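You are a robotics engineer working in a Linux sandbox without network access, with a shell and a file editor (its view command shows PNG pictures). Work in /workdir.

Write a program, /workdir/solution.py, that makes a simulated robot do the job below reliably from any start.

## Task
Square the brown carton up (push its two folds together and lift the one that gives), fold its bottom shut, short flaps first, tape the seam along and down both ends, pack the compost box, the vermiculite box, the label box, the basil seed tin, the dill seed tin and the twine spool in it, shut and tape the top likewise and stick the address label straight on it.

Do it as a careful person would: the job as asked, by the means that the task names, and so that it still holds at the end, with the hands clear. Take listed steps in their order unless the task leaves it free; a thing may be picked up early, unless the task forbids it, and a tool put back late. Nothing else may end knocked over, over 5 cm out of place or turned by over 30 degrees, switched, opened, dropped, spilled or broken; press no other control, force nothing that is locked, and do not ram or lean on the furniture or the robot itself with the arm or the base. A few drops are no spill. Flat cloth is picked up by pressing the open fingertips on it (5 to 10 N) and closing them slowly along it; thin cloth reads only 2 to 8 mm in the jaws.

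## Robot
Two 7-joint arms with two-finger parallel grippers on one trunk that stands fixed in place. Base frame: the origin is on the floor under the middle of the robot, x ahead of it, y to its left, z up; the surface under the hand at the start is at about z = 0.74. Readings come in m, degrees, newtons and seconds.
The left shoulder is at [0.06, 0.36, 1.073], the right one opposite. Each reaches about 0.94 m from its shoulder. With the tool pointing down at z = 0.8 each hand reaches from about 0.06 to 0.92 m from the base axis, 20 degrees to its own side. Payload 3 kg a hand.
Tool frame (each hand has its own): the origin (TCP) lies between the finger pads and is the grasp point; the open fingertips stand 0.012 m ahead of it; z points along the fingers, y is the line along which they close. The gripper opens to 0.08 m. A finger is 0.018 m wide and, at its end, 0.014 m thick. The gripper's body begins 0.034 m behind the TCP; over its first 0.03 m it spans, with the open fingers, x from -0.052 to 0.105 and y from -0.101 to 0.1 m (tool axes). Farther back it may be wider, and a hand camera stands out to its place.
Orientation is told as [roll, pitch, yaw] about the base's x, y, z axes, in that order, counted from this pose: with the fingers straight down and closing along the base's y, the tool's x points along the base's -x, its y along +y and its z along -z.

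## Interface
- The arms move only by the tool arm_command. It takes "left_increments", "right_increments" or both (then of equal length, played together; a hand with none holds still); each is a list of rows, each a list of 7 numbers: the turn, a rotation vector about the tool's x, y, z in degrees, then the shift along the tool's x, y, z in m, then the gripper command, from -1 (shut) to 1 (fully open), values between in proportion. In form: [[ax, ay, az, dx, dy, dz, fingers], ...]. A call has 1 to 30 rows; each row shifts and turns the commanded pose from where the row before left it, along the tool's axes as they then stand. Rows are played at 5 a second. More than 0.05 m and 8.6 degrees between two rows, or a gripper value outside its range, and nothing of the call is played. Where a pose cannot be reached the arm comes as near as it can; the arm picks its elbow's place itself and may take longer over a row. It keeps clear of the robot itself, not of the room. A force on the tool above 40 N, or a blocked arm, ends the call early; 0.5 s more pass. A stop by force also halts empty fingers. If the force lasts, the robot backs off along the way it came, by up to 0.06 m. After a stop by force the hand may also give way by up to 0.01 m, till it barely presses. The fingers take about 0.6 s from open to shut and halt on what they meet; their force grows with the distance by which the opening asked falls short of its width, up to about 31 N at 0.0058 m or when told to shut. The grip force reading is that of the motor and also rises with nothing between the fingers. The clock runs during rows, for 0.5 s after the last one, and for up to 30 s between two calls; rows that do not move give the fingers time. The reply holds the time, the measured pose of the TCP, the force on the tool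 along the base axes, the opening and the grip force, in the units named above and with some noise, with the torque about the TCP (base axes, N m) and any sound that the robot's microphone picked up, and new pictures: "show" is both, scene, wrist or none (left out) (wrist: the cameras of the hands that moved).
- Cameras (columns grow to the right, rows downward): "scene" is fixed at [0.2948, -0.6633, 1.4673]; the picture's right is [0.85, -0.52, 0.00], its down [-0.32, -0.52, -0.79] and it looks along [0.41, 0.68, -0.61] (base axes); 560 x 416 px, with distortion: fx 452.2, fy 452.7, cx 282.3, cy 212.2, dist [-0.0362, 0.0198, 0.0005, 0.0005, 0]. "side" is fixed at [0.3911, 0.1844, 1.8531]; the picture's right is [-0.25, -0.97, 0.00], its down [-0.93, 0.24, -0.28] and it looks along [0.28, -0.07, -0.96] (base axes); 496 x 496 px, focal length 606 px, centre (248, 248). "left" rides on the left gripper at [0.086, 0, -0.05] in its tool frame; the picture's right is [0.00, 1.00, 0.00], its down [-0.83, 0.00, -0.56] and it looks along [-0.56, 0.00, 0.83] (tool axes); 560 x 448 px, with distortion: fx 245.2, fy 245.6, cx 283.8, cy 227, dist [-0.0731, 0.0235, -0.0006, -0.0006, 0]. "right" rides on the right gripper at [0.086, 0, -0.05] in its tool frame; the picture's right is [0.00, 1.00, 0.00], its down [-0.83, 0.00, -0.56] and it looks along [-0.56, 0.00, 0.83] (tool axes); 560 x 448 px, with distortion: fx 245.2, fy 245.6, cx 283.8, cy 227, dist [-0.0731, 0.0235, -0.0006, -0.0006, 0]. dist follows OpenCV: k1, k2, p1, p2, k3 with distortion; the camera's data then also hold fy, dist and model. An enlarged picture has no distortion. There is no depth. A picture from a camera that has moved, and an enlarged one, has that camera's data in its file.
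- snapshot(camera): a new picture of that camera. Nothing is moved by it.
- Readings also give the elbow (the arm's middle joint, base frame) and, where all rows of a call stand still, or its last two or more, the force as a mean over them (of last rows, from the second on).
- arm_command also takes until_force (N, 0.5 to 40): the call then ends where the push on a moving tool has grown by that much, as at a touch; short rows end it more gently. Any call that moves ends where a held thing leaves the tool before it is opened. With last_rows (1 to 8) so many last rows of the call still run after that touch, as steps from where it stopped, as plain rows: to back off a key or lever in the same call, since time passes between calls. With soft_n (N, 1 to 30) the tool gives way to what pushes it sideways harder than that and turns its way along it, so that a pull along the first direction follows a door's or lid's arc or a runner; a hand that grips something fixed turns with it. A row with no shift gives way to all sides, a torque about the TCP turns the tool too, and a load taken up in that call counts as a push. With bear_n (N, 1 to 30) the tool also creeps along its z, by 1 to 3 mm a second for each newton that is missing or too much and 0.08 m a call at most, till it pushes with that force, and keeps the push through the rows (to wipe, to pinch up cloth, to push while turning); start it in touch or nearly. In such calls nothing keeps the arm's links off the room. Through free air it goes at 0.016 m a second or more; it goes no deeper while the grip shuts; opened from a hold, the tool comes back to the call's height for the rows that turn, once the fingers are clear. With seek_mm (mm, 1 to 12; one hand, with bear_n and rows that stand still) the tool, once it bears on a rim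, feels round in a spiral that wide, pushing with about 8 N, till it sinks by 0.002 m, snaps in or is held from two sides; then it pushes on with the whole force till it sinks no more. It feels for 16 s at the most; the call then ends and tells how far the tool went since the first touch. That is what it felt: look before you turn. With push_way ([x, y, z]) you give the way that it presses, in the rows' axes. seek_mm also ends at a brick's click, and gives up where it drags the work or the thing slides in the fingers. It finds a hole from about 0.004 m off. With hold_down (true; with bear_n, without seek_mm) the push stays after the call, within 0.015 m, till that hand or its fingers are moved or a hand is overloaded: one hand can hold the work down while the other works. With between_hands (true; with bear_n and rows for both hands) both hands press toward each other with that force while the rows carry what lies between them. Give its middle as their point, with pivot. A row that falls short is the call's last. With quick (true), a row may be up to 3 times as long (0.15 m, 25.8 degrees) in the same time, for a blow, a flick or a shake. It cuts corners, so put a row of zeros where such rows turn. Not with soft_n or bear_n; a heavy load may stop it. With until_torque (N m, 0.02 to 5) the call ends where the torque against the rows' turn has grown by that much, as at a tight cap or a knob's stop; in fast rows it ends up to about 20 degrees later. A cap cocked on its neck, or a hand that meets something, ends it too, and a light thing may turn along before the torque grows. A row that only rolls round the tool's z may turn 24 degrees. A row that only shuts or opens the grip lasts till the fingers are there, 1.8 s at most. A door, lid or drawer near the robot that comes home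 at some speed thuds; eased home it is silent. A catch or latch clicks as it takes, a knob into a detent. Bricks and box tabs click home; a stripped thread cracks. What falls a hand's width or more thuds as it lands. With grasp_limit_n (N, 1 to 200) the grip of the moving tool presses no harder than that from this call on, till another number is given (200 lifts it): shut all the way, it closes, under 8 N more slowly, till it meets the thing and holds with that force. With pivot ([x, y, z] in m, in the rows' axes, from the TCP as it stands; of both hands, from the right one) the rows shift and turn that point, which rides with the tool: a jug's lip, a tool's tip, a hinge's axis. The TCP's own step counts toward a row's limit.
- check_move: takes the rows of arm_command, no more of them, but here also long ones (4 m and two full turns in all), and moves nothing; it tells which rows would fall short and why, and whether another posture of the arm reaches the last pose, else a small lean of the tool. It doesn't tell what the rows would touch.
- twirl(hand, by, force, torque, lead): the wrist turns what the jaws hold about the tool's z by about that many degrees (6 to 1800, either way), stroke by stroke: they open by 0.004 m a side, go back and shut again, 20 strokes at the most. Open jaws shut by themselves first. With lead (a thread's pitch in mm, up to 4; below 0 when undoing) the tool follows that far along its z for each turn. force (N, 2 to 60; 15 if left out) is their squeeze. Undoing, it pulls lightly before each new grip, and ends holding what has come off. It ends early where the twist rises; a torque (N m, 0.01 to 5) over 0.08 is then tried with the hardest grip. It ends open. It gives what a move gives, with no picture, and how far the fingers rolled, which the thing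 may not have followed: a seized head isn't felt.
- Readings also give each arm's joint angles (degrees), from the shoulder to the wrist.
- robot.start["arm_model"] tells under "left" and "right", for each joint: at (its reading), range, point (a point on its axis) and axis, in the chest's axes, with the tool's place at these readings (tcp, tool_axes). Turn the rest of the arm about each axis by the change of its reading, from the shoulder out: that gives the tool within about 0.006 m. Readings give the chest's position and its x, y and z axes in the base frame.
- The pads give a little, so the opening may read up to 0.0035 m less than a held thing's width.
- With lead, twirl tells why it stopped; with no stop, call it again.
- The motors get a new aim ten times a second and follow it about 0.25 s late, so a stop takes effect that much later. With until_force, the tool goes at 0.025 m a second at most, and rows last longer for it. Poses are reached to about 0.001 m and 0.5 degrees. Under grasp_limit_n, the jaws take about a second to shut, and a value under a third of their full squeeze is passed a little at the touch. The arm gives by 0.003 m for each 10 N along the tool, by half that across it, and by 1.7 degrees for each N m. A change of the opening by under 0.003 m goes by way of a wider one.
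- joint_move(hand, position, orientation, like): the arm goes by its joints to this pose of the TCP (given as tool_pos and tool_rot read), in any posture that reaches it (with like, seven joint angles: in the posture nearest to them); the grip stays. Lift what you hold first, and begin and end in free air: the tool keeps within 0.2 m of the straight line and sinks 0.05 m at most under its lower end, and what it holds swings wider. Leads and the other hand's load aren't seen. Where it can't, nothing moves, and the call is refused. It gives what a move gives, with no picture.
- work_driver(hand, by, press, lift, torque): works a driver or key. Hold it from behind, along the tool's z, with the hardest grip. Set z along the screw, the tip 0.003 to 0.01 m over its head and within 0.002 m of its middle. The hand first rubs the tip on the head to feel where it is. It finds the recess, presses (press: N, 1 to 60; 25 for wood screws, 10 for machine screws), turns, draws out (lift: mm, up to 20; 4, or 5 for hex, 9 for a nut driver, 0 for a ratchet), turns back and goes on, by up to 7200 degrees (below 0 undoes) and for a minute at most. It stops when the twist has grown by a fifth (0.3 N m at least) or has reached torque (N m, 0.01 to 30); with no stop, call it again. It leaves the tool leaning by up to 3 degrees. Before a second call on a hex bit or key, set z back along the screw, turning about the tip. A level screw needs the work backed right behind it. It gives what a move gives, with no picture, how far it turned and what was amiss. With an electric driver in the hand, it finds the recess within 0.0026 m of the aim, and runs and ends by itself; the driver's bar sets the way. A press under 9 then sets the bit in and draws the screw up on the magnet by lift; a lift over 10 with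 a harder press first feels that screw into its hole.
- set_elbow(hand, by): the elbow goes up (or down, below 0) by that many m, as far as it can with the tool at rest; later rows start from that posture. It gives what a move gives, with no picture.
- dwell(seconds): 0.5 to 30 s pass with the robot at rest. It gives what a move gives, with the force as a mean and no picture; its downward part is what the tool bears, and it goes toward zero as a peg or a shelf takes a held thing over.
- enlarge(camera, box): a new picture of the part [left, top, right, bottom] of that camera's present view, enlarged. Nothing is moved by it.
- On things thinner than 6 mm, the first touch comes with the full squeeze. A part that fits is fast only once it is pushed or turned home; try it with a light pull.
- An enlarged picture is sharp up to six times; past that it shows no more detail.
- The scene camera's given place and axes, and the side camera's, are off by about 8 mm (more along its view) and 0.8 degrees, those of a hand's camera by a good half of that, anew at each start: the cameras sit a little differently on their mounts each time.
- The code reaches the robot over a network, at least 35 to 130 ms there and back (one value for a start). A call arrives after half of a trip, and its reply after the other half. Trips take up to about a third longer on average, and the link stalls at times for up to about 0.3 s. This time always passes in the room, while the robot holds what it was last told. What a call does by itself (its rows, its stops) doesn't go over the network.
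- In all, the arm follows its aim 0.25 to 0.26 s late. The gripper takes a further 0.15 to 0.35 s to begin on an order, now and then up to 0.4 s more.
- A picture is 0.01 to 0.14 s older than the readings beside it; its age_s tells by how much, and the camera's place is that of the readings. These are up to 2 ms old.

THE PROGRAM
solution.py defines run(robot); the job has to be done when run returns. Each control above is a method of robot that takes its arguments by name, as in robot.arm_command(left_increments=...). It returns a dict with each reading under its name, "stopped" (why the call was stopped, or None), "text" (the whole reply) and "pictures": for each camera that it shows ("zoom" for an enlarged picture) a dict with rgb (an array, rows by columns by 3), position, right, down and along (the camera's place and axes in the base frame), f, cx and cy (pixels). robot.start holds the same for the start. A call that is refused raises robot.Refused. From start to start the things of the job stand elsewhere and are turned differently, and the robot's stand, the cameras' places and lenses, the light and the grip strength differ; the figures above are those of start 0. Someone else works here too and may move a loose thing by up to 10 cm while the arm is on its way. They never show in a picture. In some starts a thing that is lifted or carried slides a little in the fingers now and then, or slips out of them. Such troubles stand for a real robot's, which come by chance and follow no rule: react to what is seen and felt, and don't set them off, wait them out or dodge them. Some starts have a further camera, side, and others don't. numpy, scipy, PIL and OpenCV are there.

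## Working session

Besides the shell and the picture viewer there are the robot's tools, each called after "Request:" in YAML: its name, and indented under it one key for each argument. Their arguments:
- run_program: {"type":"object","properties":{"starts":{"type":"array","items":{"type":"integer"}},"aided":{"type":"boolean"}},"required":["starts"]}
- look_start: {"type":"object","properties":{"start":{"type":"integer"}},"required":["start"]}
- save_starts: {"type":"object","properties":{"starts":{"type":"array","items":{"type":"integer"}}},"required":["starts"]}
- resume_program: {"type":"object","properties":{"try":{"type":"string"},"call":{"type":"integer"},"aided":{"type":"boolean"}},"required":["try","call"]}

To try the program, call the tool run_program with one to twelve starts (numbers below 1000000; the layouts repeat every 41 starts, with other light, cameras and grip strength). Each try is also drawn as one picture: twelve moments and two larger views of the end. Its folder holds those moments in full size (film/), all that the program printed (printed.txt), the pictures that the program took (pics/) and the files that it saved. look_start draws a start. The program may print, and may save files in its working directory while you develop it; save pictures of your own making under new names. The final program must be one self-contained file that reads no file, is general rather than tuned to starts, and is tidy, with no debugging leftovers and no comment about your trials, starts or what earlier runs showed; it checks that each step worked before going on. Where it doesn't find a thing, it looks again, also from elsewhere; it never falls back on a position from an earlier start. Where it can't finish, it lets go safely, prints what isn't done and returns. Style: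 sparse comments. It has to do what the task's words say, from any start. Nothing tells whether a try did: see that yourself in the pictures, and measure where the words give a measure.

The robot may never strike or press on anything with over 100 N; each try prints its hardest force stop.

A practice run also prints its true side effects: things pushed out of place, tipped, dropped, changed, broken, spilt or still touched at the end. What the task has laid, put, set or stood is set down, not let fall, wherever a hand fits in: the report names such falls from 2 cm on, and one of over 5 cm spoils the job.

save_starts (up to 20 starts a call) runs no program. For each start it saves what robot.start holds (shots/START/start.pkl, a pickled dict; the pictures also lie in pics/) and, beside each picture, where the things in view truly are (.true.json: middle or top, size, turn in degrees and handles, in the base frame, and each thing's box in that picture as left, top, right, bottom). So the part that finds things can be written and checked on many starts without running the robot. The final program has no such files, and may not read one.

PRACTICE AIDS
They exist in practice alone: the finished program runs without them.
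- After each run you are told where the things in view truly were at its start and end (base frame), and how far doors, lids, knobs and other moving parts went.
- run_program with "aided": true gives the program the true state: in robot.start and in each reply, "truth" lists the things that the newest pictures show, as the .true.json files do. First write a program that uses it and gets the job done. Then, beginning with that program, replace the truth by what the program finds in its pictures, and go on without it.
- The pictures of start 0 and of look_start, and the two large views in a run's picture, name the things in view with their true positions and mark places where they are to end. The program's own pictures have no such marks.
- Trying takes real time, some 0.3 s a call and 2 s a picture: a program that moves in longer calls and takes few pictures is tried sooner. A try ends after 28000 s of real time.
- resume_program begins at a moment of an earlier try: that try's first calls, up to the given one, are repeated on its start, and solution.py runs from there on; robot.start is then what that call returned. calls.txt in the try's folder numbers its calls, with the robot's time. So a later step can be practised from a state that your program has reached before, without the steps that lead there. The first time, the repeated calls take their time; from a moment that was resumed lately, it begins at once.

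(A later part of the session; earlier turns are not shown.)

```bash
cd /workdir; sed -n 1,500p src/f_job.py
```

```text
# ---------------------------------------------------------------- hand poses at the carton

def on_flap(hinge, out, angle, radius, lean, inside=False):
    """Fingertips on a flap's outer or inner face, so far from its hinge."""
    R = leaning(out, lean)
    along = cos(angle) * Z - sin(angle) * out
    normal = (-1 if inside else 1) * (sin(angle) * Z + cos(angle) * out)
    if inside == (angle > -lean) and angle != -lean:
        edge = hinge + FLAP * along + (FLAP - radius) * R[:, 2]
        return outer_tip_at(edge, R, 0.03) if inside else inner_tip_at(edge + CARD * normal, R, 0.03)
    clear = 0.009 * abs(R[:, 0] @ normal) + (0 if inside else CARD)
    return hinge + radius * along + clear * normal - TIP * R[:, 2], R, 0.03


def folding(hinge, out, angle, radius, lean, aside=0):
    """The hand starts upright but for a tilt aside, which keeps its wrist off the other's."""
    p, R, gap = on_flap(hinge, out, angle, np.interp(angle, (-40, 0, 80), (0.058, 0.056, radius)),
                        np.interp(angle, (0, 45), (0, lean)))
    tilted = turn(-out, np.interp(angle, (5, 35), (aside, 0))) @ R
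    return p + TIP * (R - tilted)[:, 2], tilted, gap


def steps(start, end, by):
    return [*np.arange(start, end, by), end]


def gun_pose(roller, along, tilt):
    """The hand's pose with the roller at a point and the handle tilted from upright toward along."""
    handle, roll = sin(tilt) * along + cos(tilt) * Z, sin(tilt) * Z - cos(tilt) * along
    R = frame(np.cross(handle, roll) * cos(GUN_PITCH) - handle * sin(GUN_PITCH), -handle)
    return roller + GUN_GRIP * handle + 0.034 * roll, R


def seating(slip):
    """The gun's turn and shift in the tool frame, from its nod and sway (degrees) and its slide (mm) in the jaws."""
    return Rotation.from_rotvec(np.radians(slip[:2]) @ GUN_AXES[1:]).as_matrix(), slip[2] / 1000 * GUN_AXES[0]


def hub_slip(view):
    """How the held gun lies in the jaws, by the outline of its red hub; nan if that does not show."""
    red = view.tone[..., 0] + view.tone[..., 1]
    mask = cv2.morphologyEx((red > 0.7 * np.percentile(red[:250, :330], 75)).astype(np.uint8), cv2.MORPH_OPEN, np.ones((7, 7)))
    outlines = cv2.findContours(mask, cv2.RETR_EXTERNAL, cv2.CHAIN_APPROX_NONE)[0]
    outline = max(outlines, key=cv2.contourArea, default=np.zeros((0, 1, 2), int))[::4]
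    outline = outline[view.clear[outline[:, 0, 1], outline[:, 0, 0]] > 0]
    if len(outline) < 40:
        return np.full(3, np.nan)
    flat = cv2.undistortPoints((outline - view.middle) / view.focal, np.eye(3), vec(*view.lens))[:, 0]
    rays = np.c_[flat, np.ones(len(flat))] @ CAMERA_AXES.T

    def misses(slip):
        Q, shift = seating(slip)
        centre, normal = Q @ (vec(0.1036 - GUN_GRIP, 0.026, -0.021) @ GUN_AXES + shift) - CAMERA, Q @ GUN_AXES[2]
        return 1000 * (np.linalg.norm(rays * (centre @ normal / (rays @ normal))[:, None] - centre, axis=1) - 0.036)

    found = least_squares(misses, np.zeros(3), loss='cauchy')
    return found.x if np.median(np.abs(found.fun)) < 1 else np.full(3, np.nan)


def pinching(hand, tip, toward, dip):
    R = frame(toward * cos(dip) - Z * sin(dip), SIDE[hand] * np.cross(Z, toward))
    return tip - TIP * R[:, 2], R


# ---------------------------------------------------------------- the job

SURVEYS = [[((0.36, 0.25, 1.17), (0.62, 0.25), (0, 1)), ((0.5, 0.4, 1.17), (0.68, 0.22), (1, 1)),
            ((0.66, 0.46, 1.17), (0.62, 0.16), (1, 0)), ((0.72, 0.24, 1.17), (0.5, 0.2), (0, -1)),
            ((0.5, 0.24, 1.15), (0.46, 0.2), (1, -1))],
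           [((0.4, 0.2, 1.16), (0.45, 0.42), (-1, 1)), ((0.6, 0.38, 1.16), (0.85, 0.4), (0, 1)),
            ((0.62, 0.22, 1.17), (0.8, 0.1), (1, 1)), ((0.36, 0.3, 1.17), (0.38, 0.12), (1, 0))]]
RETRIES = 3
TAIL = 0.048


class Job:
    def __init__(self, robot):
        self.arms = Arms(robot)
        self.flat, self.gun, self.label, self.leaflet, self.goods = make_things()
        self.carton = Carton()
        self.bare = dict.fromkeys(HANDS)
        self.table = self.stand = self.front = self.held = None
        self.zones, self.packed, self.views, self.homes = [], [], [], {}
        self.slip = self.first_slip = np.zeros(3)
        self.holding = self.peeled = None

    # ------------------------------------------------------------ looking

    def view(self, hand):
        picture = self.arms.robot.snapshot(camera=hand)['pictures'][hand]
        view = View(picture, self.arms.mount[hand], self.arms.gap(hand), self.bare[hand])
        self.bare[hand] = view.bare
        return view

    def look(self, goals, work=None):
        self.arms.travel(goals, self.height(), work, hold=1)
        return [self.view(h) for h in goals]

    def height(self):
        """The height at which the fingers clear all that is within the arms' usual reach."""
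        if self.crowded() or self.held and self.held[0] is self.leaflet:
            return 1.09 if self.carton.pose is None else 1.135
        if self.carton.pose is None:
            return 0.92
        return max(1.0, placed(np.vstack(self.carton.bodies()), self.carton.pose)[:, 2].max() + 0.085)

    def crowded(self):
        return self.leaflet.pose is not None and apart(ground(STAND_ZONE, STANDS[-1]), self.leaflet.footprint()) < 0

    def rest(self, *hands, outward=10):
        self.arms.travel({h: home(h, outward) for h in hands}, self.height())
        for hand in hands:
            self.arms.unwind(hand, outward)

    def settle(self, hands):
        self.rest(*[h for h in hands if abs(self.arms.joints(h)[2]) > 60])

    def free_hands(self):
        return ['right'] if self.holding else [OTHER[self.peeled]] if self.peeled else HANDS

    def make_way(self, hand):
        if OTHER[hand] in self.free_hands() and self.arms.place(OTHER[hand])[1] * SIDE[hand] > -0.35:
            self.rest(OTHER[hand])

    def scan(self, poses):
        views = []
        for eye, target, right in poses:
            views += self.look({h: (*looking(vec(*eye) * (1, m, 1), vec(target[0], m * target[1], TABLE),
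                                             vec(m * right[0], right[1], 0)), OPEN)
                                for h, m in SIDE.items() if h in self.free_hands()})
        return views

    def box(self):
        return self.flat if self.carton.pose is None else self.carton

    def others(self, thing=None):
        things = [self.box(), self.gun, self.label, self.leaflet] + [g for g in self.goods if g not in self.packed]
        return [t for t in things if t is not thing and t.pose is not None]

    def survey(self):
        """Finds all things, and with them how the cameras sit on the hands."""
        things = [self.flat, self.gun, self.label, self.leaflet] + self.goods
        arms, flat, mounts, views = self.arms, self.flat, list(self.arms.mount.values()), []
        arms.go({h: [(level(p, max(1.12, p[2])), R)] for h, (p, R) in arms.aim.items()})
        for poses in SURVEYS:
            views += self.scan(poses)
            bare = bare_cells(views)
            self.table = bare[hull(bare), :2]
            for thing in things:
                if thing.pose is None and find(thing, views, self.table, taken=self.others(), tolerance=5):
                    if thing is flat:
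                        fit([flat], views, (10, 5), mounts)
            fit([t for t in self.others() if t is not self.leaflet], views, (6, 4, 3), mounts)
            missing = [t.name for t in things if t.pose is None]
            if not missing:
                break
        else:
            raise Failed('not found: ' + ', '.join(missing))
        before = flat.pose
        close = self.look({h: (flat.centre(0.14) + 0.13 * m * Y, leaning(m * Y, 0)) for h, m in SIDE.items()})
        fit([flat], close, (14, 10, 6))
        if agreement(flat, close, 8)[0] > 0.7 and not moved(flat, before):
            flat.pose = before
            fit([t for t in things if t is not self.leaflet], views + close, (10, 6, 4, 3), mounts)
        else:
            self.locate(flat, 'left')
        for hand in HANDS:
            arms.resync(hand)

    def overhead(self, hand, place, height):
        out = level(place - SHOULDER[hand], 0)
        eye = level(SHOULDER[hand] + unit(out) * np.clip(dist(out) - 0.1, 0.3, 0.58), height)
        return (*looking(eye, level(place, TABLE), np.cross(Z, out)), OPEN)

    def locate(self, thing, hand, views=None):
        """Finds a thing again: in the given pictures, else from above its last place, else from all round."""
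        def spot(views, near):
            if thing in self.goods and thing.fallen:
                return find_fallen(thing, views, self.table, near, self.others(thing))
            return (follow(thing, views) and (near is not None or not thing.sided)
                    or find(thing, views, self.table, near, self.others(thing)))

        if thing is not self.leaflet:
            if views and spot(views, thing.pose):
                return
            self.make_way(hand)
            if spot(self.look({hand: self.overhead(hand, thing.centre(), 1.16)}), thing.pose):
                return
        if not any(spot(self.scan(poses), None) for poses in SURVEYS):
            raise Failed(f'the {thing.name} is not to be found')

    def measure(self):
        """Looks at the carton from both sides; returns its middle, its axis and its cross axis."""
        carton, middle = self.carton, self.frame()[0]
        views = self.look({h: (*looking(level(middle + 0.29 * SIDE[h] * Y, max(1.14, middle[2] + 0.33)),
                                        middle + 0.05 * Z, SIDE[h] * X), OPEN) for h in self.free_hands()})
        expected = carton.pose
        if carton.middle == HALF_WIDTH:
            guesses = [np.r_[expected[:3], skew, expected[4:]] for skew in (20, 40, 55, 70, 85)]
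        else:
            guesses = [np.r_[expected[:6], long, long] for long in (-73, -35, 0, 25, 50, 90)]
        for carton.pose in [expected] + guesses:
            if follow(carton, views) or find(carton, views, self.table, expected, self.others(carton), 2.5):
                break
        else:
            carton.pose = expected
            raise Failed('the carton is not as it should be')
        self.views = views
        self.rest(*[h for h in self.free_hands() if not self.arms.untwist(h)])
        astray = dist(carton.pose[:2], self.stand[:2]) + abs(carton.pose[2] - self.stand[2]) / 400
        if astray > 0.03 and carton.middle != HALF_WIDTH and self.free_hands() == HANDS:
            self.tumble(0, carton.middle, (0, 0.02))
            self.measure()
        return self.frame()

    # ------------------------------------------------------------ handling things

    def choose(self, thing, place=None, packing=False, hands=None, least=6):
        """The best hand and grasp for a thing at a place, or None; for packing, with the open carton standing by."""
        grasps = {self.gun: [GUN_GRASP], self.leaflet: LEAFLET_GRASPS}.get(thing) or good_grasps(thing, packing)
        others = self.others(thing)
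        if packing and self.box() is self.flat:
            others[0] = Carton()
            others[0].expect(self.stand, self.stand[2], HALF_HEIGHT, 0, -80)
        hands = hands or ([self.label_hand()] if thing is self.leaflet else self.free_hands())
        return best_grasp(thing.pose if place is None else place, grasps, walls(others), hands, least)

    def serves(self, thing, place, least=14):
        """Whether the job can go on with the thing at that place."""
        if thing is self.leaflet:
            poses = hand_pose(self.gun.pose, GUN_GRASP), (*self.label_end(-0.05, 0.06), 0.03), (*self.label_end(0, 0), 0.03)
            return min(room(pose, walls([thing], place)) for pose in poses) > 0.015
        if thing is self.gun:
            return bearing(place - SHOULDER['right']) < 22 and self.choose(thing, place, hands=['right'])
        return self.choose(thing, place, True, HANDS, least)

    def approach(self, thing, touches, above, path=()):
        """Brings the hands over a thing and looks; False if it is no longer where that was planned for."""
        planned = thing.pose
        self.settle(touches)
        goals = {h: shifted(hand_pose(planned, t), (above - t.spot[2]) * Z) for h, t in touches.items()}
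        work = {h: [hand_pose(p, t) for p in (planned, *path)] for h, t in touches.items()}
        work = {h: way + [shifted(way[-1], (0.2 if thing is self.gun else 0.07) * Z)] for h, way in work.items()}
        if thing is self.leaflet:
            self.locate(thing, None)
            self.rest(*HANDS)
        else:
            self.locate(thing, next(iter(touches)), self.look(goals, work))
        if moved(thing, planned):
            return False
        if not all(self.arms.arrived(h, goal) for h, goal in goals.items()):
            self.arms.travel(goals, self.height(), work)
        return True

    def take(self, thing, hand, grasp):
        arms = self.arms
        self.make_way(hand)
        above = 0.1 if thing is self.gun else max(0.07, grasp.spot[2] + 0.04 + 0.02 * (thing is self.leaflet))
        if not self.approach(thing, {hand: grasp}, above):
            return False
        pose = hand_pose(thing.pose, grasp)
        arms.move(hand, shifted(pose, (above - 0.015 - grasp.spot[2]) * Z))
        if not arms.move(hand, pose, until_force=6):
            arms.grip(hand, SHUT)
            if -0.007 < arms.gap(hand) - grasp.width < 0.003:
                self.homes.setdefault(thing, thing.pose)
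                self.held, self.slip = (thing, hand, grasp), np.zeros(3)
                if thing is self.gun:
                    self.first_slip = hub_slip(self.view(hand))
                arms.shift(hand, 0.02 * Z, 0.07 * Z, step=0.025, hold=1)
                self.check_hold()
                return True
            arms.grip(hand, grasp.opening)
        arms.shift(hand, 0.07 * Z, step=0.025)
        return False

    def gripping(self):
        _, hand, grasp = self.held
        return self.arms.opening[hand] == SHUT and self.arms.gap(hand) > grasp.width - 0.009

    def check_hold(self):
        if not self.gripping():
            raise Failed(f'the {self.held[0].name} slipped out of the fingers')

    def check_seat(self):
        """Notes how the gun has turned and slid in the jaws since it was gripped."""
        self.check_hold()
        slip = hub_slip(self.view(self.held[1])) - np.nan_to_num(self.first_slip)
        if np.isfinite(slip).all():
            self.slip = slip

    def seated(self, pose):
        Q, shift = seating(self.slip)
        return pose[0] - pose[1] @ shift, pose[1] @ Q.T

    def set_down(self, place):
        arms, (thing, hand, grasp) = self.arms, self.held
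        down = self.seated(hand_pose(place, grasp))
        if thing is self.gun and arms.axes(hand)[2, 2] > -0.7:
            middle, u, _ = self.frame()
            arms.steer(hand, [gun_pose(middle + 0.21 * u + 0.16 * Z, -u, -10), home(hand, 0, 0.68)])
        arms.travel({hand: shifted(down, 0.06 * Z)}, self.height(), {hand: [down]})
        if thing is self.gun:
            self.check_seat()
            down = self.seated(hand_pose(place, grasp))
        arms.move(hand, shifted(down, 0.025 * Z), step=0.02, hold=1)
        if arms.touch(hand, down, -0.006 * Z, 4) < -0.018:
            raise Failed(f'something is in the way of the {thing.name}')
        self.check_hold()
        arms.grip(hand, grasp.opening, 3)
        thing.pose, self.held = place, None
        arms.shift(hand, 0.02 * Z, 0.07 * Z, hold=1)
        self.locate(thing, hand, [self.view(hand)])

    def free_place(self, thing, near, zones, spacing, suits, spins=(0,)):
        """The pose nearest to the given one that keeps off the zones and other things, and suits."""
        shapes = [t.footprint() for t in self.others(thing)]
        inset = min(0.045, depth_in(self.table, thing.footprint(self.homes.get(thing))).min() - 0.001)
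        offsets = np.vstack([grid(-0.45, 0.66, -0.69, 0.69, spin, 0.015).reshape(-1, 3) for spin in spins])
        places = near + offsets[np.argsort(np.hypot(*offsets.T[:2]) + np.abs(offsets[:, 2]) / 600)]
        inside = (depth_in(self.table, places) > 0.01) & (np.max([depth_in(s, places) for s in zones + shapes], 0) < 0)
        for spacing, inset in ((spacing, inset), (min(spacing, 0.012), inset - np.ptp(thing.bodies()[0]) / 7)):
            for place in places[inside]:
                shape = thing.footprint(place)
                if (depth_in(self.table, shape).min() > inset and all(apart(shape, zone) > 0.02 for zone in zones)
                        and all(apart(shape, s) > spacing for s in shapes) and suits(place)):
                    return place
        raise Failed(f'there is no free place for the {thing.name}')

    def put_down(self, near, spacing, then=None):
        """Sets the held thing down where it serves the job or, if a hand is named, where that one can take it."""
        thing, hand, grasp = self.held
        obstacles = walls(self.others(thing))

        def suits(place):
            least = 6 if dist(place, self.homes[thing]) < 0.04 or thing is self.leaflet else 14
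            return (best_grasp(place, [grasp], obstacles, [hand], least)
                    and (self.choose(thing, place, hands=[then], least=least) if then else self.serves(thing, place)))

        self.set_down(self.free_place(thing, near, self.zones, spacing, suits, range(-90, 91, 15) if thing.period else (0,)))

    def put_aside(self, thing):
        choice = thing is self.gun and self.choose(thing, hands=['right']) or self.choose(thing)
        if choice is None:
            self.draw_out(thing)
        elif self.take(thing, *choice):
            self.put_down(thing.pose, 0.03, 'right' if thing is self.gun and choice[0] == 'left' else None)

    def drag(self, thing, touches, path):
        """Slides a thing along a path under the fingertips."""
        arms, sink = self.arms, {}
        arms.go({h: [shifted(hand_pose(thing.pose, t), 0.009 * Z)] for h, t in touches.items()})
        for hand, touch in touches.items():
            pose = hand_pose(thing.pose, touch)
            arms.touch(hand, pose, -0.01 * Z, 4)
            sink[hand] = (arms.place(hand) - pose[0]) * Z - 0.0025 * Z
        arms.go({h: [shifted(hand_pose(p, t), sink[h]) for p in path] for h, t in touches.items()}, step=0.02, sweep=5)
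        arms.go({h: arms.by(h, 0.02 * Z, (0.11 if thing is self.flat else 0.06) * Z) for h in touches}, hold=1)
        thing.pose = path[-1]
        self.locate(thing, next(iter(touches)), [self.view(h) for h in touches])

    def draw_out(self, thing):
        """Slides a thing that no hand can grip where it lies to where one can."""
        others = self.others(thing)
        touches = touches_on(GUN_HUB, 0.03) if thing is self.gun else touches_on(thing.parts[0].max(0) * Z, 0.002)
        choice = thing is not self.leaflet and best_grasp(thing.pose, touches, walls(others))
        if not choice:
            raise Failed(f'no hand gets at the {thing.name}')
        hand, touch = choice

        def suits(place):
            path = np.linspace(thing.pose, place, 8)[1:]
            return (all(apart(thing.footprint(p), t.footprint()) > 0.003 for p in path for t in others)
                    and self.choose(thing, place, least=10)
                    and all(best_grasp(p, [touch], walls(others), [hand]) for p in path))

        self.make_way(hand)
        if self.approach(thing, {hand: touch._replace(opening=0.06)}, touch.spot[2] + 0.06):
            self.homes.setdefault(thing, thing.pose)
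            self.drag(thing, {hand: touch}, [thing.pose] * 2 + [self.free_place(thing, thing.pose, [], 0.015, suits)])

    def clear_zones(self, things):
        """Puts aside what lies in the zones or would be out of reach later on."""
        for _ in range(16):
            blocking = [t for t in things if min(apart(zone, t.footprint()) for zone in self.zones) < 0.01
                        or not self.serves(t, t.pose, 6)]
            if not blocking:
                return
            self.put_aside(next(filter(self.choose, blocking), blocking[0]))
        raise Failed('the work place could not be cleared')

    def put_back(self):
        self.zones = []
        for thing, place in reversed([item for item in self.homes.items() if item[0] not in self.packed]):
            hand = 'left' if place[1] > 0 else 'right'
            for _ in range(RETRIES + 1):
                choice = moved(thing, place, 0.032, 20) and (self.choose(thing, hands=[hand]) or self.choose(thing))
                if choice and self.take(thing, *choice):
                    self.put_down(place, 0.006 if choice[0] == hand else 0.04, hand)
            if moved(thing, place, 0.045, 28):
                raise Failed(f'the {thing.name} is not back in its place')
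        self.rest(*HANDS)

    # ------------------------------------------------------------ squaring

    def bring_flat(self):
        """Clears a work place and slides the flat carton there."""
        flat, loose = self.flat, [self.gun] + self.goods
        for _ in range(RETRIES + 2):
            if self.crowded():
                self.zones = [ground(ARMS_ZONE, (0, 0, 0))]
                self.put_aside(self.leaflet)
                continue
            stuck = [t for t in loose if not self.choose(t)]
            self.stand, goal, lag, swept, needed = plan_work(flat, loose, stuck, [self.label, self.leaflet], self.table)
            self.zones = swept + needed
            for thing in loose * 2:
                if min(apart(zone, thing.footprint()) for zone in swept) < 0.01:
                    self.put_aside(thing)
            touches, free = flat_touches(flat.pose, goal), min(apart(zone, t.footprint()) for zone in swept for t in loose)
            if free > 0.009 and self.approach(flat, touches, 0.12, drag_path(flat.pose, goal, lag)):
                self.drag(flat, touches, drag_path(flat.pose, goal, lag))
                if not moved(flat, goal, 0.02, 8):
                    self.zones = needed
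                    self.clear_zones(loose)
                    return
        raise Failed('the flat carton did not slide to the work place')

    def wall_pusher(self, crease, u):
        """The pose of the hand that raises the end wall, by that wall's angle."""
        near = min((np.cross(Z, u), np.cross(u, Z)), key=lambda v: v[0])

        def pose(angle):
            squeeze = np.interp(angle, (2.3, 3, 5, 10, 20, 40, 75), (0.004, 0.008, 0.011, 0.011, 0.008, 0.003, 0))
            lean = np.interp(angle, (10, 55, 68, 95, 110), (20, 20, 7, 7, 0))
            z, across = -Z * cos(lean) - u * sin(lean), u * cos(lean) - Z * sin(lean)
            fold = crease + 0.1495 * (cos(angle) * u + sin(angle) * Z)
            if angle < 68:
                inset = np.interp(angle, (10, 30), (0, 0.003))
                p = fold + (CARD * sin(angle) - squeeze) * u - 0.02 * across - (TIP - inset) * z
            else:
                sink = np.interp(angle, (68, 79, 100, 120), (0, 0.005, 0.005, 0.0008))
                p = fold + (CARD - squeeze - 0.04 * cos(lean)) * u + (CARD - sink) * Z + 0.02 * across - TIP * z
            return p, frame(z, near), 0.04

        return pose

    def fold_hands(self, u):
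        """The hand at the fold that stays down, and the one at the fold that gives."""
        return HANDS if u[1] < 0 else HANDS[::-1]

    def feel_folds(self):
        """Sets the fingertips against both folds of the flat carton; returns where the lower one is."""
        arms, c, u = self.arms, self.flat.centre(), self.flat.axis()
        still, mover = self.fold_hands(u)
        push = self.wall_pusher(c + 0.0295 * u + CARD * Z, u)
        stop = inner_tip_at(c - 0.192 * u + CARD * Z, leaning(-u, 8), 0.06)
        beside = shifted(push(2.3), 0.017 * u - 0.0005 * Z)
        arms.travel({still: shifted(stop, 0.03 * Z), mover: shifted(beside, 0.03 * Z)}, TABLE + 0.1,
                    {still: [stop, (stop[0], leaning(-u, 28))], mover: [push(a) for a in steps(3, 133, 10)]})
        arms.go({still: [shifted(stop, 0.008 * Z)], mover: [beside]}, step=0.012)
        for hand, pose, low in ((still, stop, 0.001), (mover, beside, 0.0042)):
            beyond = arms.touch(hand, shifted(pose, -low * Z), -0.005 * Z, 2.5, 0.002)
            if abs(beyond) > 0.005:
                raise Failed('the table was not felt beside the carton')
            arms.mount[hand][8] -= beyond
            arms.resync(hand)
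        arms.go({still: [stop, shifted(stop, 0.01 * u)], mover: [beside]}, step=0.004)
        if abs(arms.touch(mover, shifted(beside, -0.014 * u), -0.012 * u, 4, 0.005)) > 0.012:
            raise Failed('the fold was not felt')
        return arms.place(still) + arms.axes(still) @ vec(-0.009, 0, TIP)

    def raise_wall(self, corner, u, start, end):
        """One hand stops the lower fold; the other pushes the fold that gives and lifts it past upright."""
        arms, (still, mover) = self.arms, self.fold_hands(u)
        push = self.wall_pusher(level(corner + 0.2095 * u, TABLE + CARD), u)

        def stopping(angle):
            lean = np.interp(angle, (30, 60), (8, 28))
            z = 0.018 * sin(lean) + np.interp(angle, (20, 40), (0.001, 0.0035))
            back = np.interp(angle, (0, 30, 60, 75), (0, -0.001, 0.001, -0.001))
            if angle > 70:
                back = min(back, ((z + 0.0644) * cos(angle) - CARD) / sin(angle) - 0.0126)
            return inner_tip_at(level(corner + back * u, TABLE + z), leaning(-u, lean), 0.06)

        angles = [start] + [a for a in (3, 5, 7, 10, 10, 10, *range(13, 65, 3), *range(66, 95, 2)) if a > start]
        ways = {still: [stopping(a) for a in angles], mover: [push(a) for a in angles]}
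        if self.carton.pose is not None:
            clear = {still: shifted(ways[still][0], -0.012 * u + 0.002 * Z), mover: shifted(ways[mover][0], 0.012 * u + 0.003 * Z)}
            arms.travel({h: shifted(pose, 0.06 * Z) for h, pose in clear.items()}, self.height(), ways)
            arms.go({h: [pose] for h, pose in clear.items()}, step=0.015)
        self.carton.expect(corner + 0.1045 * u, bearing(u), HALF_WIDTH)
        arms.go(ways, step=0.012, hold=2)
        arms.shift(still, -0.01 * u + 0.01 * Z, -0.035 * u + 0.12 * Z)
        self.rest(still)
        arms.move(mover, *map(push, steps(96, end, 3)))
        arms.wait(7)
        arms.move(mover, *map(push, steps(end - 3, 90, -3)), hold=2)
```

```bash
cd /workdir; sed -n 501,970p src/f_job.py
```

```text
        arms.shift(mover, 0.01 * Z + 0.003 * u, step=0.005)
        arms.shift(mover, 0.05 * Z + 0.04 * u)

    def square_up(self):
        if self.carton.pose is None:
            self.bring_flat()
            self.raise_wall(self.feel_folds(), self.flat.axis(), 2.3, 133)
        for extra in range(RETRIES):
            middle, u, _ = self.measure()
            if self.carton.pose[3] < 9:
                self.front = np.cross(Z, u)
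                return
            self.raise_wall(middle - 0.1045 * u, u, max(2.3, 90 - self.carton.pose[3]), 135 + 3 * extra)
        raise Failed('the carton does not stay square')

    # ------------------------------------------------------------ turning the carton

    def tumble(self, angle, ahead, touch, lead=(0.5, 0.6)):
        """Lifts the carton between both hands, turns it about its length and stands it at the work place."""
        arms, carton, lead = self.arms, self.carton, dict(zip(HANDS, lead))
        start, below = carton.centre(carton.middle), carton.middle
        spin = wrap(self.stand[2] - carton.pose[2], 180)
        u = heading(self.stand[2] - spin)
        touch = touch[0] * np.cross(Z, u) + touch[1] * Z

        def pose(hand, t, gap, lift=0.015):
            whole = turn(Z, spin * t) @ turn(u, angle * t)
            out, up, lean = -SIDE[hand] * u, turn(u, -angle * lead[hand]) @ Z, 20 if hand == 'left' else 45
            middle = level(start + (self.stand - start) * t, TABLE + below * cos(angle * t) + ahead * abs(sin(angle * t)) + lift)
            R = whole @ frame(-up * cos(lean) - out * sin(lean), out)
            return inner_tip_at(middle + whole @ (touch + out * (HALF_LENGTH + gap)), R, 0.02)

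        times = np.linspace(0, 1, 17)
        arms.fly({h: [pose(h, 0, 0.04, 0.1)] for h in HANDS},
                 {h: [pose(h, 0, 0.03, 0), *[pose(h, t, 0) for t in times], pose(h, 1, 0.03, 0.12)] for h in HANDS})
        arms.go({h: [pose(h, 0, 0.03, 0.02), pose(h, 0, 0.015, 0)] for h in HANDS})
        gap = -0.002
        for _ in range(4):
            arms.go({h: [pose(h, 0, gap, 0)] for h in HANDS}, step=0.006, hold=2)
            squeeze = (arms.force('right') - arms.force('left')) @ u / 2
            if squeeze > 6.5 or gap < -0.008:
                break
            gap -= min(0.003, (8.5 - squeeze) / 2400)
        if squeeze < 4:
            arms.go({h: [pose(h, 0, 0.03, 0), pose(h, 0, 0.04, 0.12)] for h in HANDS})
            raise Failed('the carton was not between the hands')
        arms.go({h: [pose(h, t, gap) for t in times] for h in HANDS}, step=0.02)
        arms.go({h: [pose(h, 1, gap, 0), pose(h, 1, 0.01, 0)] for h in HANDS}, step=0.004)
        arms.go({h: [pose(h, 1, 0.03, 0), pose(h, 1, 0.03, 0.12)] for h in HANDS})
        carton.expect(self.stand, self.stand[2], ahead, *(() if angle else carton.pose[[4, 6]]))

    def stand_up(self):
        """Stands the open carton on its top flaps."""
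        if self.carton.middle == HALF_WIDTH:
            if self.carton.axis()[1] < 0:
                self.tumble(-90, ON_FLAPS, (-0.015, 0.053), (0.3, 0.3))
            else:
                self.tumble(90, ON_FLAPS, (0.015, 0.053))
            self.measure()

    def turn_over(self):
        self.carton.bottom = HALF_HEIGHT
        for below, ahead, touch in ((ON_FLAPS, HALF_WIDTH, (0.053, 0.025)), (HALF_WIDTH, HALF_HEIGHT, (0.015, 0.053))):
            if self.carton.middle == below:
                self.tumble(90, ahead, touch)
                self.measure()

    # ------------------------------------------------------------ flaps

    def frame(self):
        return self.carton.centre(self.carton.middle), self.carton.axis(), np.cross(Z, self.carton.axis())

    def splay(self, angle):
        """Bends both long flaps outward, out of the hands' way."""
        arms, (middle, u, w) = self.arms, self.frame()
        out, start = facing(w), max(0, *self.carton.pose[6:]) + 10

        def pose(h, a):
            hinge = middle + LONG_HINGE * Z + 0.075 * out[h] + 0.04 * np.cross(Z, out[h]) * (start > 20)
            return on_flap(hinge, out[h], a, 0.055, 22, inside=True)

        arms.travel({h: shifted(pose(h, start), 0.07 * Z + 0.05 * out[h]) for h in HANDS}, self.height(),
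                    {h: [pose(h, a) for a in steps(start, angle, -20)] for h in HANDS})
        arms.go({h: [shifted(pose(h, start), 0.04 * Z), pose(h, start)] for h in HANDS}, step=0.025)
        arms.go({h: [pose(h, a) for a in steps(start - 10, angle, -5)] for h in HANDS}, hold=4)
        arms.go({h: [pose(h, a) for a in range(angle, -20, 10)] + [shifted(pose(h, -25), 0.05 * Z)] for h in HANDS})
        self.carton.pose[6:] = sprung = 0.6 * angle + 8
        self.measure()
        if max(self.carton.pose[6:]) > sprung + 15:
            raise Failed('the long flaps do not stay out of the way')

    def fold_pair(self, long, start, end, leans, radius, stay=1):
        arms, (middle, u, w) = self.arms, self.frame()
        out = facing(w if long else u)
        hinge = {h: middle + (LONG_HINGE * Z + 0.075 * out[h] if long else SHORT_HINGE * Z + 0.105 * out[h]) for h in HANDS}

        def pose(h, a):
            return folding(hinge[h], out[h], a, radius, leans[HANDS.index(h)], 8 * long)

        def above(h, a, off):
            return (level(pose(h, a)[0] + off * out[h], hinge[h][2] + 0.13), *pose(h, a)[1:])

        arms.travel({h: above(h, start, 0.01) for h in HANDS}, self.height(),
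                    {h: [pose(h, a) for a in steps(start, end, 20)] for h in HANDS})
        arms.go({h: [shifted(pose(h, start), 0.01 * out[h])] for h in HANDS}, step=0.025)
        arms.go({h: [pose(h, a) for a in steps(start, end, 6)] for h in HANDS})
        arms.wait(stay)
        arms.go({h: [pose(h, a) for a in np.arange(end, 59, -8)] + [above(h, 60, 0.06)] for h in HANDS})

    def shut_bottom(self):
        if min(self.carton.pose[6:]) < 30:
            self.splay(-70)
            self.fold_pair(False, -10, 157, (6, 20), 0.034, 12)
            self.carton.pose[4:6] = 87
            self.measure()
            self.fold_pair(True, -60, 98, (38, 25), 0.04)
            self.carton.pose[6:] = 48
            self.measure()
        if min(self.carton.pose[6:]) < 30:
            raise Failed('the long flaps did not fold')
        self.press_shut()

    def press_shut(self):
        middle, u, _ = self.frame()
        R, spot = leaning(-u, 21), middle + HALF_HEIGHT * Z - 0.088 * u
        self.arms.travel({'left': outer_tip_at(spot + 0.09 * Z, R, OPEN)}, self.height(), {'left': [outer_tip_at(spot, R)]})
        self.arms.move('left', outer_tip_at(spot + 0.05 * Z, R), outer_tip_at(spot + 0.005 * Z, R), step=0.008)
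        self.hold_flaps(spot, R, 14, 'seam')

    def hold_flaps(self, spot, R, force, where):
        self.arms.move('left', outer_tip_at(spot + 0.001 * Z, R), step=0.004)
        self.arms.bear_down('left', force)
        lowest = self.arms.place('left') + self.arms.axes('left') @ vec(0.009, 0, TIP)
        if not -0.012 < lowest[2] - spot[2] < 0.005:
            raise Failed('the flaps do not lie flat')
        self.holding = where
        self.carton.pose[4:] = 90

    def shut_top(self):
        """The short flaps spring back over the goods, so one hand holds while the other folds."""
        arms = self.arms
        if min(self.carton.pose[6:]) > 45:
            self.press_shut()
            return
        fresh = min(self.carton.pose[6:]) < 8
        if fresh:
            self.open_top()
            self.fold_pair(False, -8, 106, (8, 25), 0.045)
            self.carton.pose[4:6] = 53
            self.measure()
        middle, u, w = self.frame()
        out, rim, top = facing(w), middle + LONG_HINGE * Z, middle + HALF_HEIGHT * Z

        def pose(h, a):
            along, lean = (0.082, 22) if h == 'right' else (-0.035, 35)
            return *folding(rim + 0.075 * out[h] + along * u, out[h], a, 0.04, lean)[:2], 0.01

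        def fold(h, start):
            p, R, gap = pose(h, start)
            way = [(p + 0.015 * out[h], R), *[pose(h, a) for a in steps(start, 97, 6)]]
            arms.fly({h: [(level(p + 0.02 * out[h], rim[2] + 0.13), R, gap)]}, {h: way})
            arms.move(h, *way, hold=2)

        if fresh:
            holding = inner_tip_at(rim + 0.045 * w + 0.006 * Z, leaning(w, 25), OPEN)
            arms.travel({'left': shifted(holding, 0.07 * Z)}, self.height(), {'left': [holding]})
            arms.move('left', holding, step=0.01, hold=1)
            fold('right', -82)
            arms.move('left', shifted(holding, 0.054 * Z + 0.02 * w), shifted(holding, 0.094 * Z + 0.08 * w))
            fold('left', -82)
            arms.move('left', *[pose('left', a) for a in range(90, 10, -8)], shifted(pose('left', 18), 0.06 * Z + 0.03 * w))
        else:
            fold('right', 0)
        R, spot = leaning(-u, 21), top - 0.088 * u
        arms.fly({'left': [outer_tip_at(spot + 0.045 * w + 0.11 * Z, R, OPEN)]}, {'left': [outer_tip_at(spot, R)]})
        arms.move('left', *[outer_tip_at(spot + side * w + up * Z, R) for side, up in
                            ((0.045, 0.048), (-0.005, 0.048), (-0.005, 0.02), (0, 0.005))], step=0.01)
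        self.hold_flaps(spot, R, 14, 'seam')
        arms.shift('right', 0.03 * Z + 0.005 * u, 0.15 * Z + 0.1 * u)

    # ------------------------------------------------------------ tape

    def seal(self, shut):
        if not self.holding:
            shut()
        self.measure()
        for _ in range(RETRIES + 1):
            choice = self.choose(self.gun, least=2)
            if choice and self.take(self.gun, *choice):
                break
        else:
            raise Failed('the tape gun could not be gripped')
        self.tape()
        if self.packed and self.homes[self.gun][1] < 0:
            self.zones = [ground(PEEL_ZONE, self.label.pose)]
            self.put_down(self.homes[self.gun], 0.006)
        else:
            self.set_down(self.gun.pose)
        self.rest('right')
        self.measure()
        if min(self.carton.pose[6:]) < 78 or not self.tape_shows():
            raise Failed('the tape does not hold all along')

    def tape(self):
        """Runs the tape up one end, along the seam and down the other end, while the left hand holds the flaps."""
        arms, (middle, u, w) = self.arms, self.frame()
        top = middle + HALF_HEIGHT * Z
        first, last = top + HALF_LENGTH * u, top - HALF_LENGTH * u

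        def at(edge, ahead, up, tilt):
            return self.seated(gun_pose(edge - ahead * u + up * Z, -u, tilt))

        def roll(edge, *points, **options):
            arms.move('right', *[at(edge, *p) for p in points], **options)
            self.check_hold()
            return arms.heard

        def meet(pose, way):
            beyond = arms.touch('right', pose, 0.016 * way, 2, 0.002)
            if abs(beyond) > 0.013:
                raise Failed('the roller did not meet the end of the carton')
            return beyond

        self.rest('right', outward=0)
        arms.move('right', home('right', 0, 0.68))
        self.check_hold()
        high = TABLE + 0.21 - top[2]
        arms.steer('right', [at(first, -0.06, high + 0.03, -15), at(first, -0.04, high, -25)],
                   [at(first, -0.03, -TAIL, -45), at(first, -0.006, -TAIL, -45), at(first, -0.006, 0.012, -45),
                    at(first, 0.005, 0.012, -15), at(first, 0.065, 0.012, -15), at(first, 0.15, 0.012, 14),
                    at(last, 0, 0.012, 40), at(last, 0.022, -0.004, 65), at(last, 0.012, -TAIL, 65), at(last, 0.015, -TAIL, 31)],
                   wrist_over)
        self.check_seat()
        if np.abs(self.slip / (14, 6, 22)).max() > 1:
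            raise Failed('the tape gun has slid in the jaws')
        roll(first, (-0.028, -TAIL, -45), step=0.02, hold=2)
        first = first - u * meet(at(first, -0.012, -TAIL, -45), -u)
        roll(first, (-0.005, -TAIL, -45), step=0.003, hold=3)
        roll(first, (-0.005, -0.004, -45), step=0.005, hold=2)
        roll(first, (-0.008, 0.003, -45), (-0.009, 0.01, -38), (-0.005, 0.016, -26), (0.002, 0.016, -15),
             (0.005, 0.012, -15), step=0.004, sweep=3)
        arms.press('right', arms.aim['right'], 6, 4)
        arms.press('right', shifted(arms.aim['right'], -0.06 * u), 6, 2, step=0.004)
        if 'rip' not in arms.heard or 'snap' in arms.heard:
            raise Failed('the tape did not take on the flaps')
        if self.holding == 'seam':
            self.hold_aside()
        up = arms.place('right')[2] - at(first, 0, 0, -15)[0][2]
        for ahead, tilt in ((-0.127, -8), (-0.097, 2), (-0.067, 14), (-0.037, 26), (-0.007, 38)):
            arms.press('right', at(last, ahead, up, tilt), 6, 3, step=0.006, sweep=2)
            self.check_hold()
            if not arms.arrived('right', at(last, ahead, 0.012, tilt), 0.014):
                raise Failed('the roller did not follow the seam')
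            up = arms.place('right')[2] - at(last, 0, 0, tilt)[0][2]
        last = last + (up - 0.011) * Z
        roll(last, (0.004, 0.01, 44), (0.016, 0.007, 54), (0.023, -0.004, 65), step=0.004, sweep=2.5, hold=1)
        last = last + u * meet(at(last, 0.012, -0.004, 65), u)
        roll(last, (0.007, -0.008, 65), (0.006, -0.014, 65), (0.006, -TAIL, 65), step=0.004, hold=2)
        for ahead, tilt in ((0.011, 50), (0.01, 41), (0.011, 36), (0.012, 31)):
            if 'snap' in roll(last, (ahead, -TAIL, tilt), step=0.006, sweep=2, hold=2):
                break
        roll(last, (0.035, -TAIL, 41), step=0.01)
        self.release_flaps()
        arms.move('right', at(last, 0.035, 0.03, 41), gun_pose(top + 0.07 * Z - 0.03 * w, -u, 10), step=0.03)

    def hold_aside(self):
        """Once the tape holds the flaps, the left hand leaves the seam and steadies the carton from its side."""
        arms, (middle, u, w) = self.arms, self.frame()
        R, spot = leaning(w, 35), middle + HALF_HEIGHT * Z + 0.066 * w
        self.holding = None
        arms.shift('left', 0.02 * Z, step=0.005)
        arms.shift('left', 0.06 * Z - 0.05 * u)
        arms.steer('left', [(outer_tip_at(spot + 0.07 * Z + 0.08 * w - 0.15 * u, R)[0], leaning(unit(w - u), 35)),
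                            outer_tip_at(spot + 0.06 * Z + 0.05 * w, R)], [outer_tip_at(spot, R)], elbow_out)
        arms.move('left', outer_tip_at(spot + 0.006 * Z, R))
        self.hold_flaps(spot, R, 16, 'side')

    def release_flaps(self):
        self.holding = None
        self.arms.shift('left', 0.03 * Z, step=0.01)
        self.arms.shift('left', 0.12 * Z + 0.06 * self.frame()[2])
        self.rest('left')

    def tape_shows(self):
        """Compares the colour on the seam's line with the card's beside it, on top and on both ends."""
        middle, u, w = self.frame()
        top = middle + HALF_HEIGHT * Z
        spots = [(top + a * u, Z) for a in np.linspace(-0.09, 0.09, 7)]
        spots += [(top + k * HALF_LENGTH * u - down * Z, k * u) for k in (1, -1) for down in (0.012, 0.028)]
        shown = []
        for spot, normal in spots:
            found = [view.sample(view.tone[..., 1] - view.tone[..., 0], spot + np.outer((-0.05, -0.007, 0.007, 0.05), w))[0]
                     for view in self.views if unit(view.eye - spot) @ normal > 0.15]
            shown.append(max([abs(v[1:3].mean() - v[::3].mean()) for v in found], default=1))
        self.shown = shown
        return min(shown) > 0.22

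    # ------------------------------------------------------------ packing

    def open_top(self):
        if max(self.carton.pose[6:]) > -58:
            self.splay(-135)

    def pack(self):
        self.open_top()
        for good in self.goods:
            for _ in range(2 * RETRIES):
                if good not in self.packed:
                    self.pack_one(good)
            if good not in self.packed:
                raise Failed(f'the {good.name} could not be packed')
        self.measure()

    def pack_one(self, good):
        arms = self.arms
        choice = self.choose(good, packing=True)
        if choice is None:
            self.put_aside(good)
            return
        hand, grasp = choice
        if not self.take(good, hand, grasp):
            return
        middle, u, w = self.frame()
        spot, R = middle + good.slot[0] * u + good.slot[1] * w, leaning(-np.sign(good.slot[0]) * u, 0)
        rim = middle[2] + LONG_HINGE
        arms.travel({hand: (level(spot, self.height()), R)}, self.height(), {hand: [(level(spot, rim - 0.04), R)]})
        arms.move(hand, (level(spot, rim), R), step=0.03)
        arms.touch(hand, (level(spot, rim - 0.037), R), -0.008 * Z, 5)
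        self.check_hold()
        arms.grip(hand, grasp.width + 0.006)
        self.packed.append(good)
        self.held = None
        arms.move(hand, (level(spot, self.height()), R))

    # ------------------------------------------------------------ label

    def label_hand(self):
        return 'left' if self.label.pose[1] > 0 else 'right'

    def label_end(self, ahead, up):
        axis = self.label.axis()
        return pinching(self.label_hand(), self.label.centre(0.08 + up) + (ahead - 0.043) * axis, axis, 45)

    def peel_label(self):
        """Pinches the label's overhanging end and draws it off its liner."""
        arms, hand, end = self.arms, self.label_hand(), self.label_end
        self.rest(OTHER[hand])
        self.locate(self.label, hand, self.look({hand: (*end(-0.05, 0.06), 0.03)}, {hand: [end(0, 0), end(0, 0.145)]}))
        arms.travel({hand: (*end(-0.04, 0.002), 0.03)}, arms.place(hand)[2] - 0.01)
        arms.move(hand, end(0, 0.002), step=0.01, hold=1)
        arms.move(hand, (*end(0, -0.003), SHUT), hold=5)
        self.peeled = hand
        arms.move(hand, end(0, 0.01), end(0.005, 0.035), end(0.01, 0.065), end(0, 0.105), end(-0.04, 0.145), step=0.01, hold=1)
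        if coloured([self.view(hand)], placed(grid(0, 0.05, -0.03, 0.03, 0.075), self.label.pose), WHITE) > 0.45:
            self.peeled = None
            raise Failed('the label stayed on its feeder')

    def make_room(self):
        """Sets the finished carton aside where the leaflet, if that was moved, has to go back."""
        if self.leaflet in self.homes:
            zone = self.leaflet.footprint(self.homes[self.leaflet] + 0.02 * X)
            self.stand = self.free_place(self.carton, vec(0.6, 0.03, -90), [zone], 0.04, lambda place: True)
            self.measure()

    def stick_label(self):
        """Lowers the hanging label onto the front flap, far end first, and presses it down."""
        if not self.peeled:
            self.make_room()
            self.peel_label()
        arms, hand, other, (middle, u, w) = self.arms, self.peeled, OTHER[self.peeled], self.measure()
        spot = middle + (HALF_HEIGHT - 0.0005) * Z + 0.036 * np.sign(self.front @ w) * w
        u = -SIDE[hand] * u

        def lowering(angle):
            dip = max(angle, 45)
            free = 0.105 * (1 - math.radians(dip - angle) ** 2 / 10)
            return pinching(hand, spot - 0.057 * u + free * (cos(angle) * u + sin(angle) * Z), -u, dip)

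        def dab(ahead, up):
            return outer_tip_at(spot - ahead * u + up * Z, leaning(-u, 22), 0.03)

        arms.travel({other: shifted(dab(0.2, 0.06), 0.16 * SIDE[other] * w)}, self.height(), {other: [dab(0.047, 0), dab(-0.05, 0)]})
        arms.travel({hand: pinching(hand, spot - 0.057 * u + 0.14 * Z, -u, 90)}, TABLE + 0.24,
                    {hand: [lowering(75), lowering(45), lowering(14)]}, hold=4)
        arms.move(hand, shifted(lowering(75), 0.02 * Z), step=0.01, hold=2)
        arms.move(hand, lowering(75), step=0.004, hold=2)
        arms.move(hand, *map(lowering, steps(70, 14, -5)), hold=2)
        arms.move(other, dab(0.08, 0.03), dab(0.045, 0.008), step=0.02)
        arms.move(other, dab(0.045, -0.003), step=0.004, hold=2)
        arms.grip(hand, 0.012, 5)
        self.peeled = None
        arms.shift(hand, 0.04 * u, step=0.004)
        arms.shift(hand, 0.1 * Z + 0.14 * u)
        for ahead in (0.025, 0.005, -0.015, -0.035, -0.05):
            arms.move(other, *arms.by(other, 0.015 * Z), dab(ahead, 0.01))
            arms.move(other, dab(ahead, -0.003), step=0.005, hold=2)
        arms.shift(other, 0.03 * Z)
        self.measure()
        if coloured(self.views, placed(grid(-0.05, 0.05, -0.03, 0.03, spot[2] - TABLE), (*spot[:2], bearing(u))), WHITE) < 0.35:
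            raise Failed('the label is not on the carton')

    # ------------------------------------------------------------ the whole

    def steps(self):
        return [('find the things', self.survey), ('square the carton', self.square_up),
                ('stand it on end', self.stand_up), ('shut and tape its bottom', lambda: self.seal(self.shut_bottom)),
                ('turn it over', self.turn_over), ('pack the goods', self.pack),
                ('shut and tape its top', lambda: self.seal(self.shut_top)), ('stick the label on', self.stick_label),
                ('put things back', self.put_back)]

    def look_for_dropped(self):
        """A good that was lost over the open carton and is not on the table has fallen in."""
        (thing, hand, grasp), self.held = self.held, None
        where, thing.fallen = self.arms.place(hand), True
        self.arms.grip(hand, OPEN, 2)
        if dist(where[:2], hand_pose(thing.pose, grasp)[0][:2]) > 0.05:
            thing.pose = vec(*where[:2], thing.pose[2])
        try:
            self.locate(thing, hand)
        except Failed:
            if not (thing in self.goods and self.carton.middle == HALF_HEIGHT and dist(where[:2], self.carton.pose[:2]) < 0.15):
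                raise
            self.packed.append(thing)

    def let_go(self):
        """After a mishap: lifts the hands, and sets down or looks for what was held."""
        arms = self.arms
        for hand in self.free_hands():
            arms.resync(hand)
            push = arms.force(hand)
            arms.shift(hand, 0.008 * unit(push) * (dist(push) > 5) + 0.01 * Z, 0.1 * Z, step=0.02)
        if self.held:
            if self.gripping():
                self.put_down(self.held[0].pose, 0, self.held[1])
            else:
                self.look_for_dropped()
        self.rest(*self.free_hands())

    def attempt(self, step):
        for tries in range(2 * RETRIES):
            try:
                if tries:
                    self.let_go()
                    if self.carton.pose is not None and not self.holding:
                        self.measure()
                return step()
            except Failed as trouble:
                print(f'Trouble: {trouble}.')
        raise Failed('it did not work out')


def run(robot):
    job = Job(robot)
    steps = job.steps()
    for k, (_, step) in enumerate(steps):
        try:
            job.attempt(step)
        except (Failed, robot.Refused):
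            print('Not done: ' + ', '.join(name for name, _ in steps[k:]) + '.')
            job.holding = None
            with contextlib.suppress(Failed, robot.Refused):
                job.let_go()
            return
    print('The carton is packed, taped and labelled.')
```

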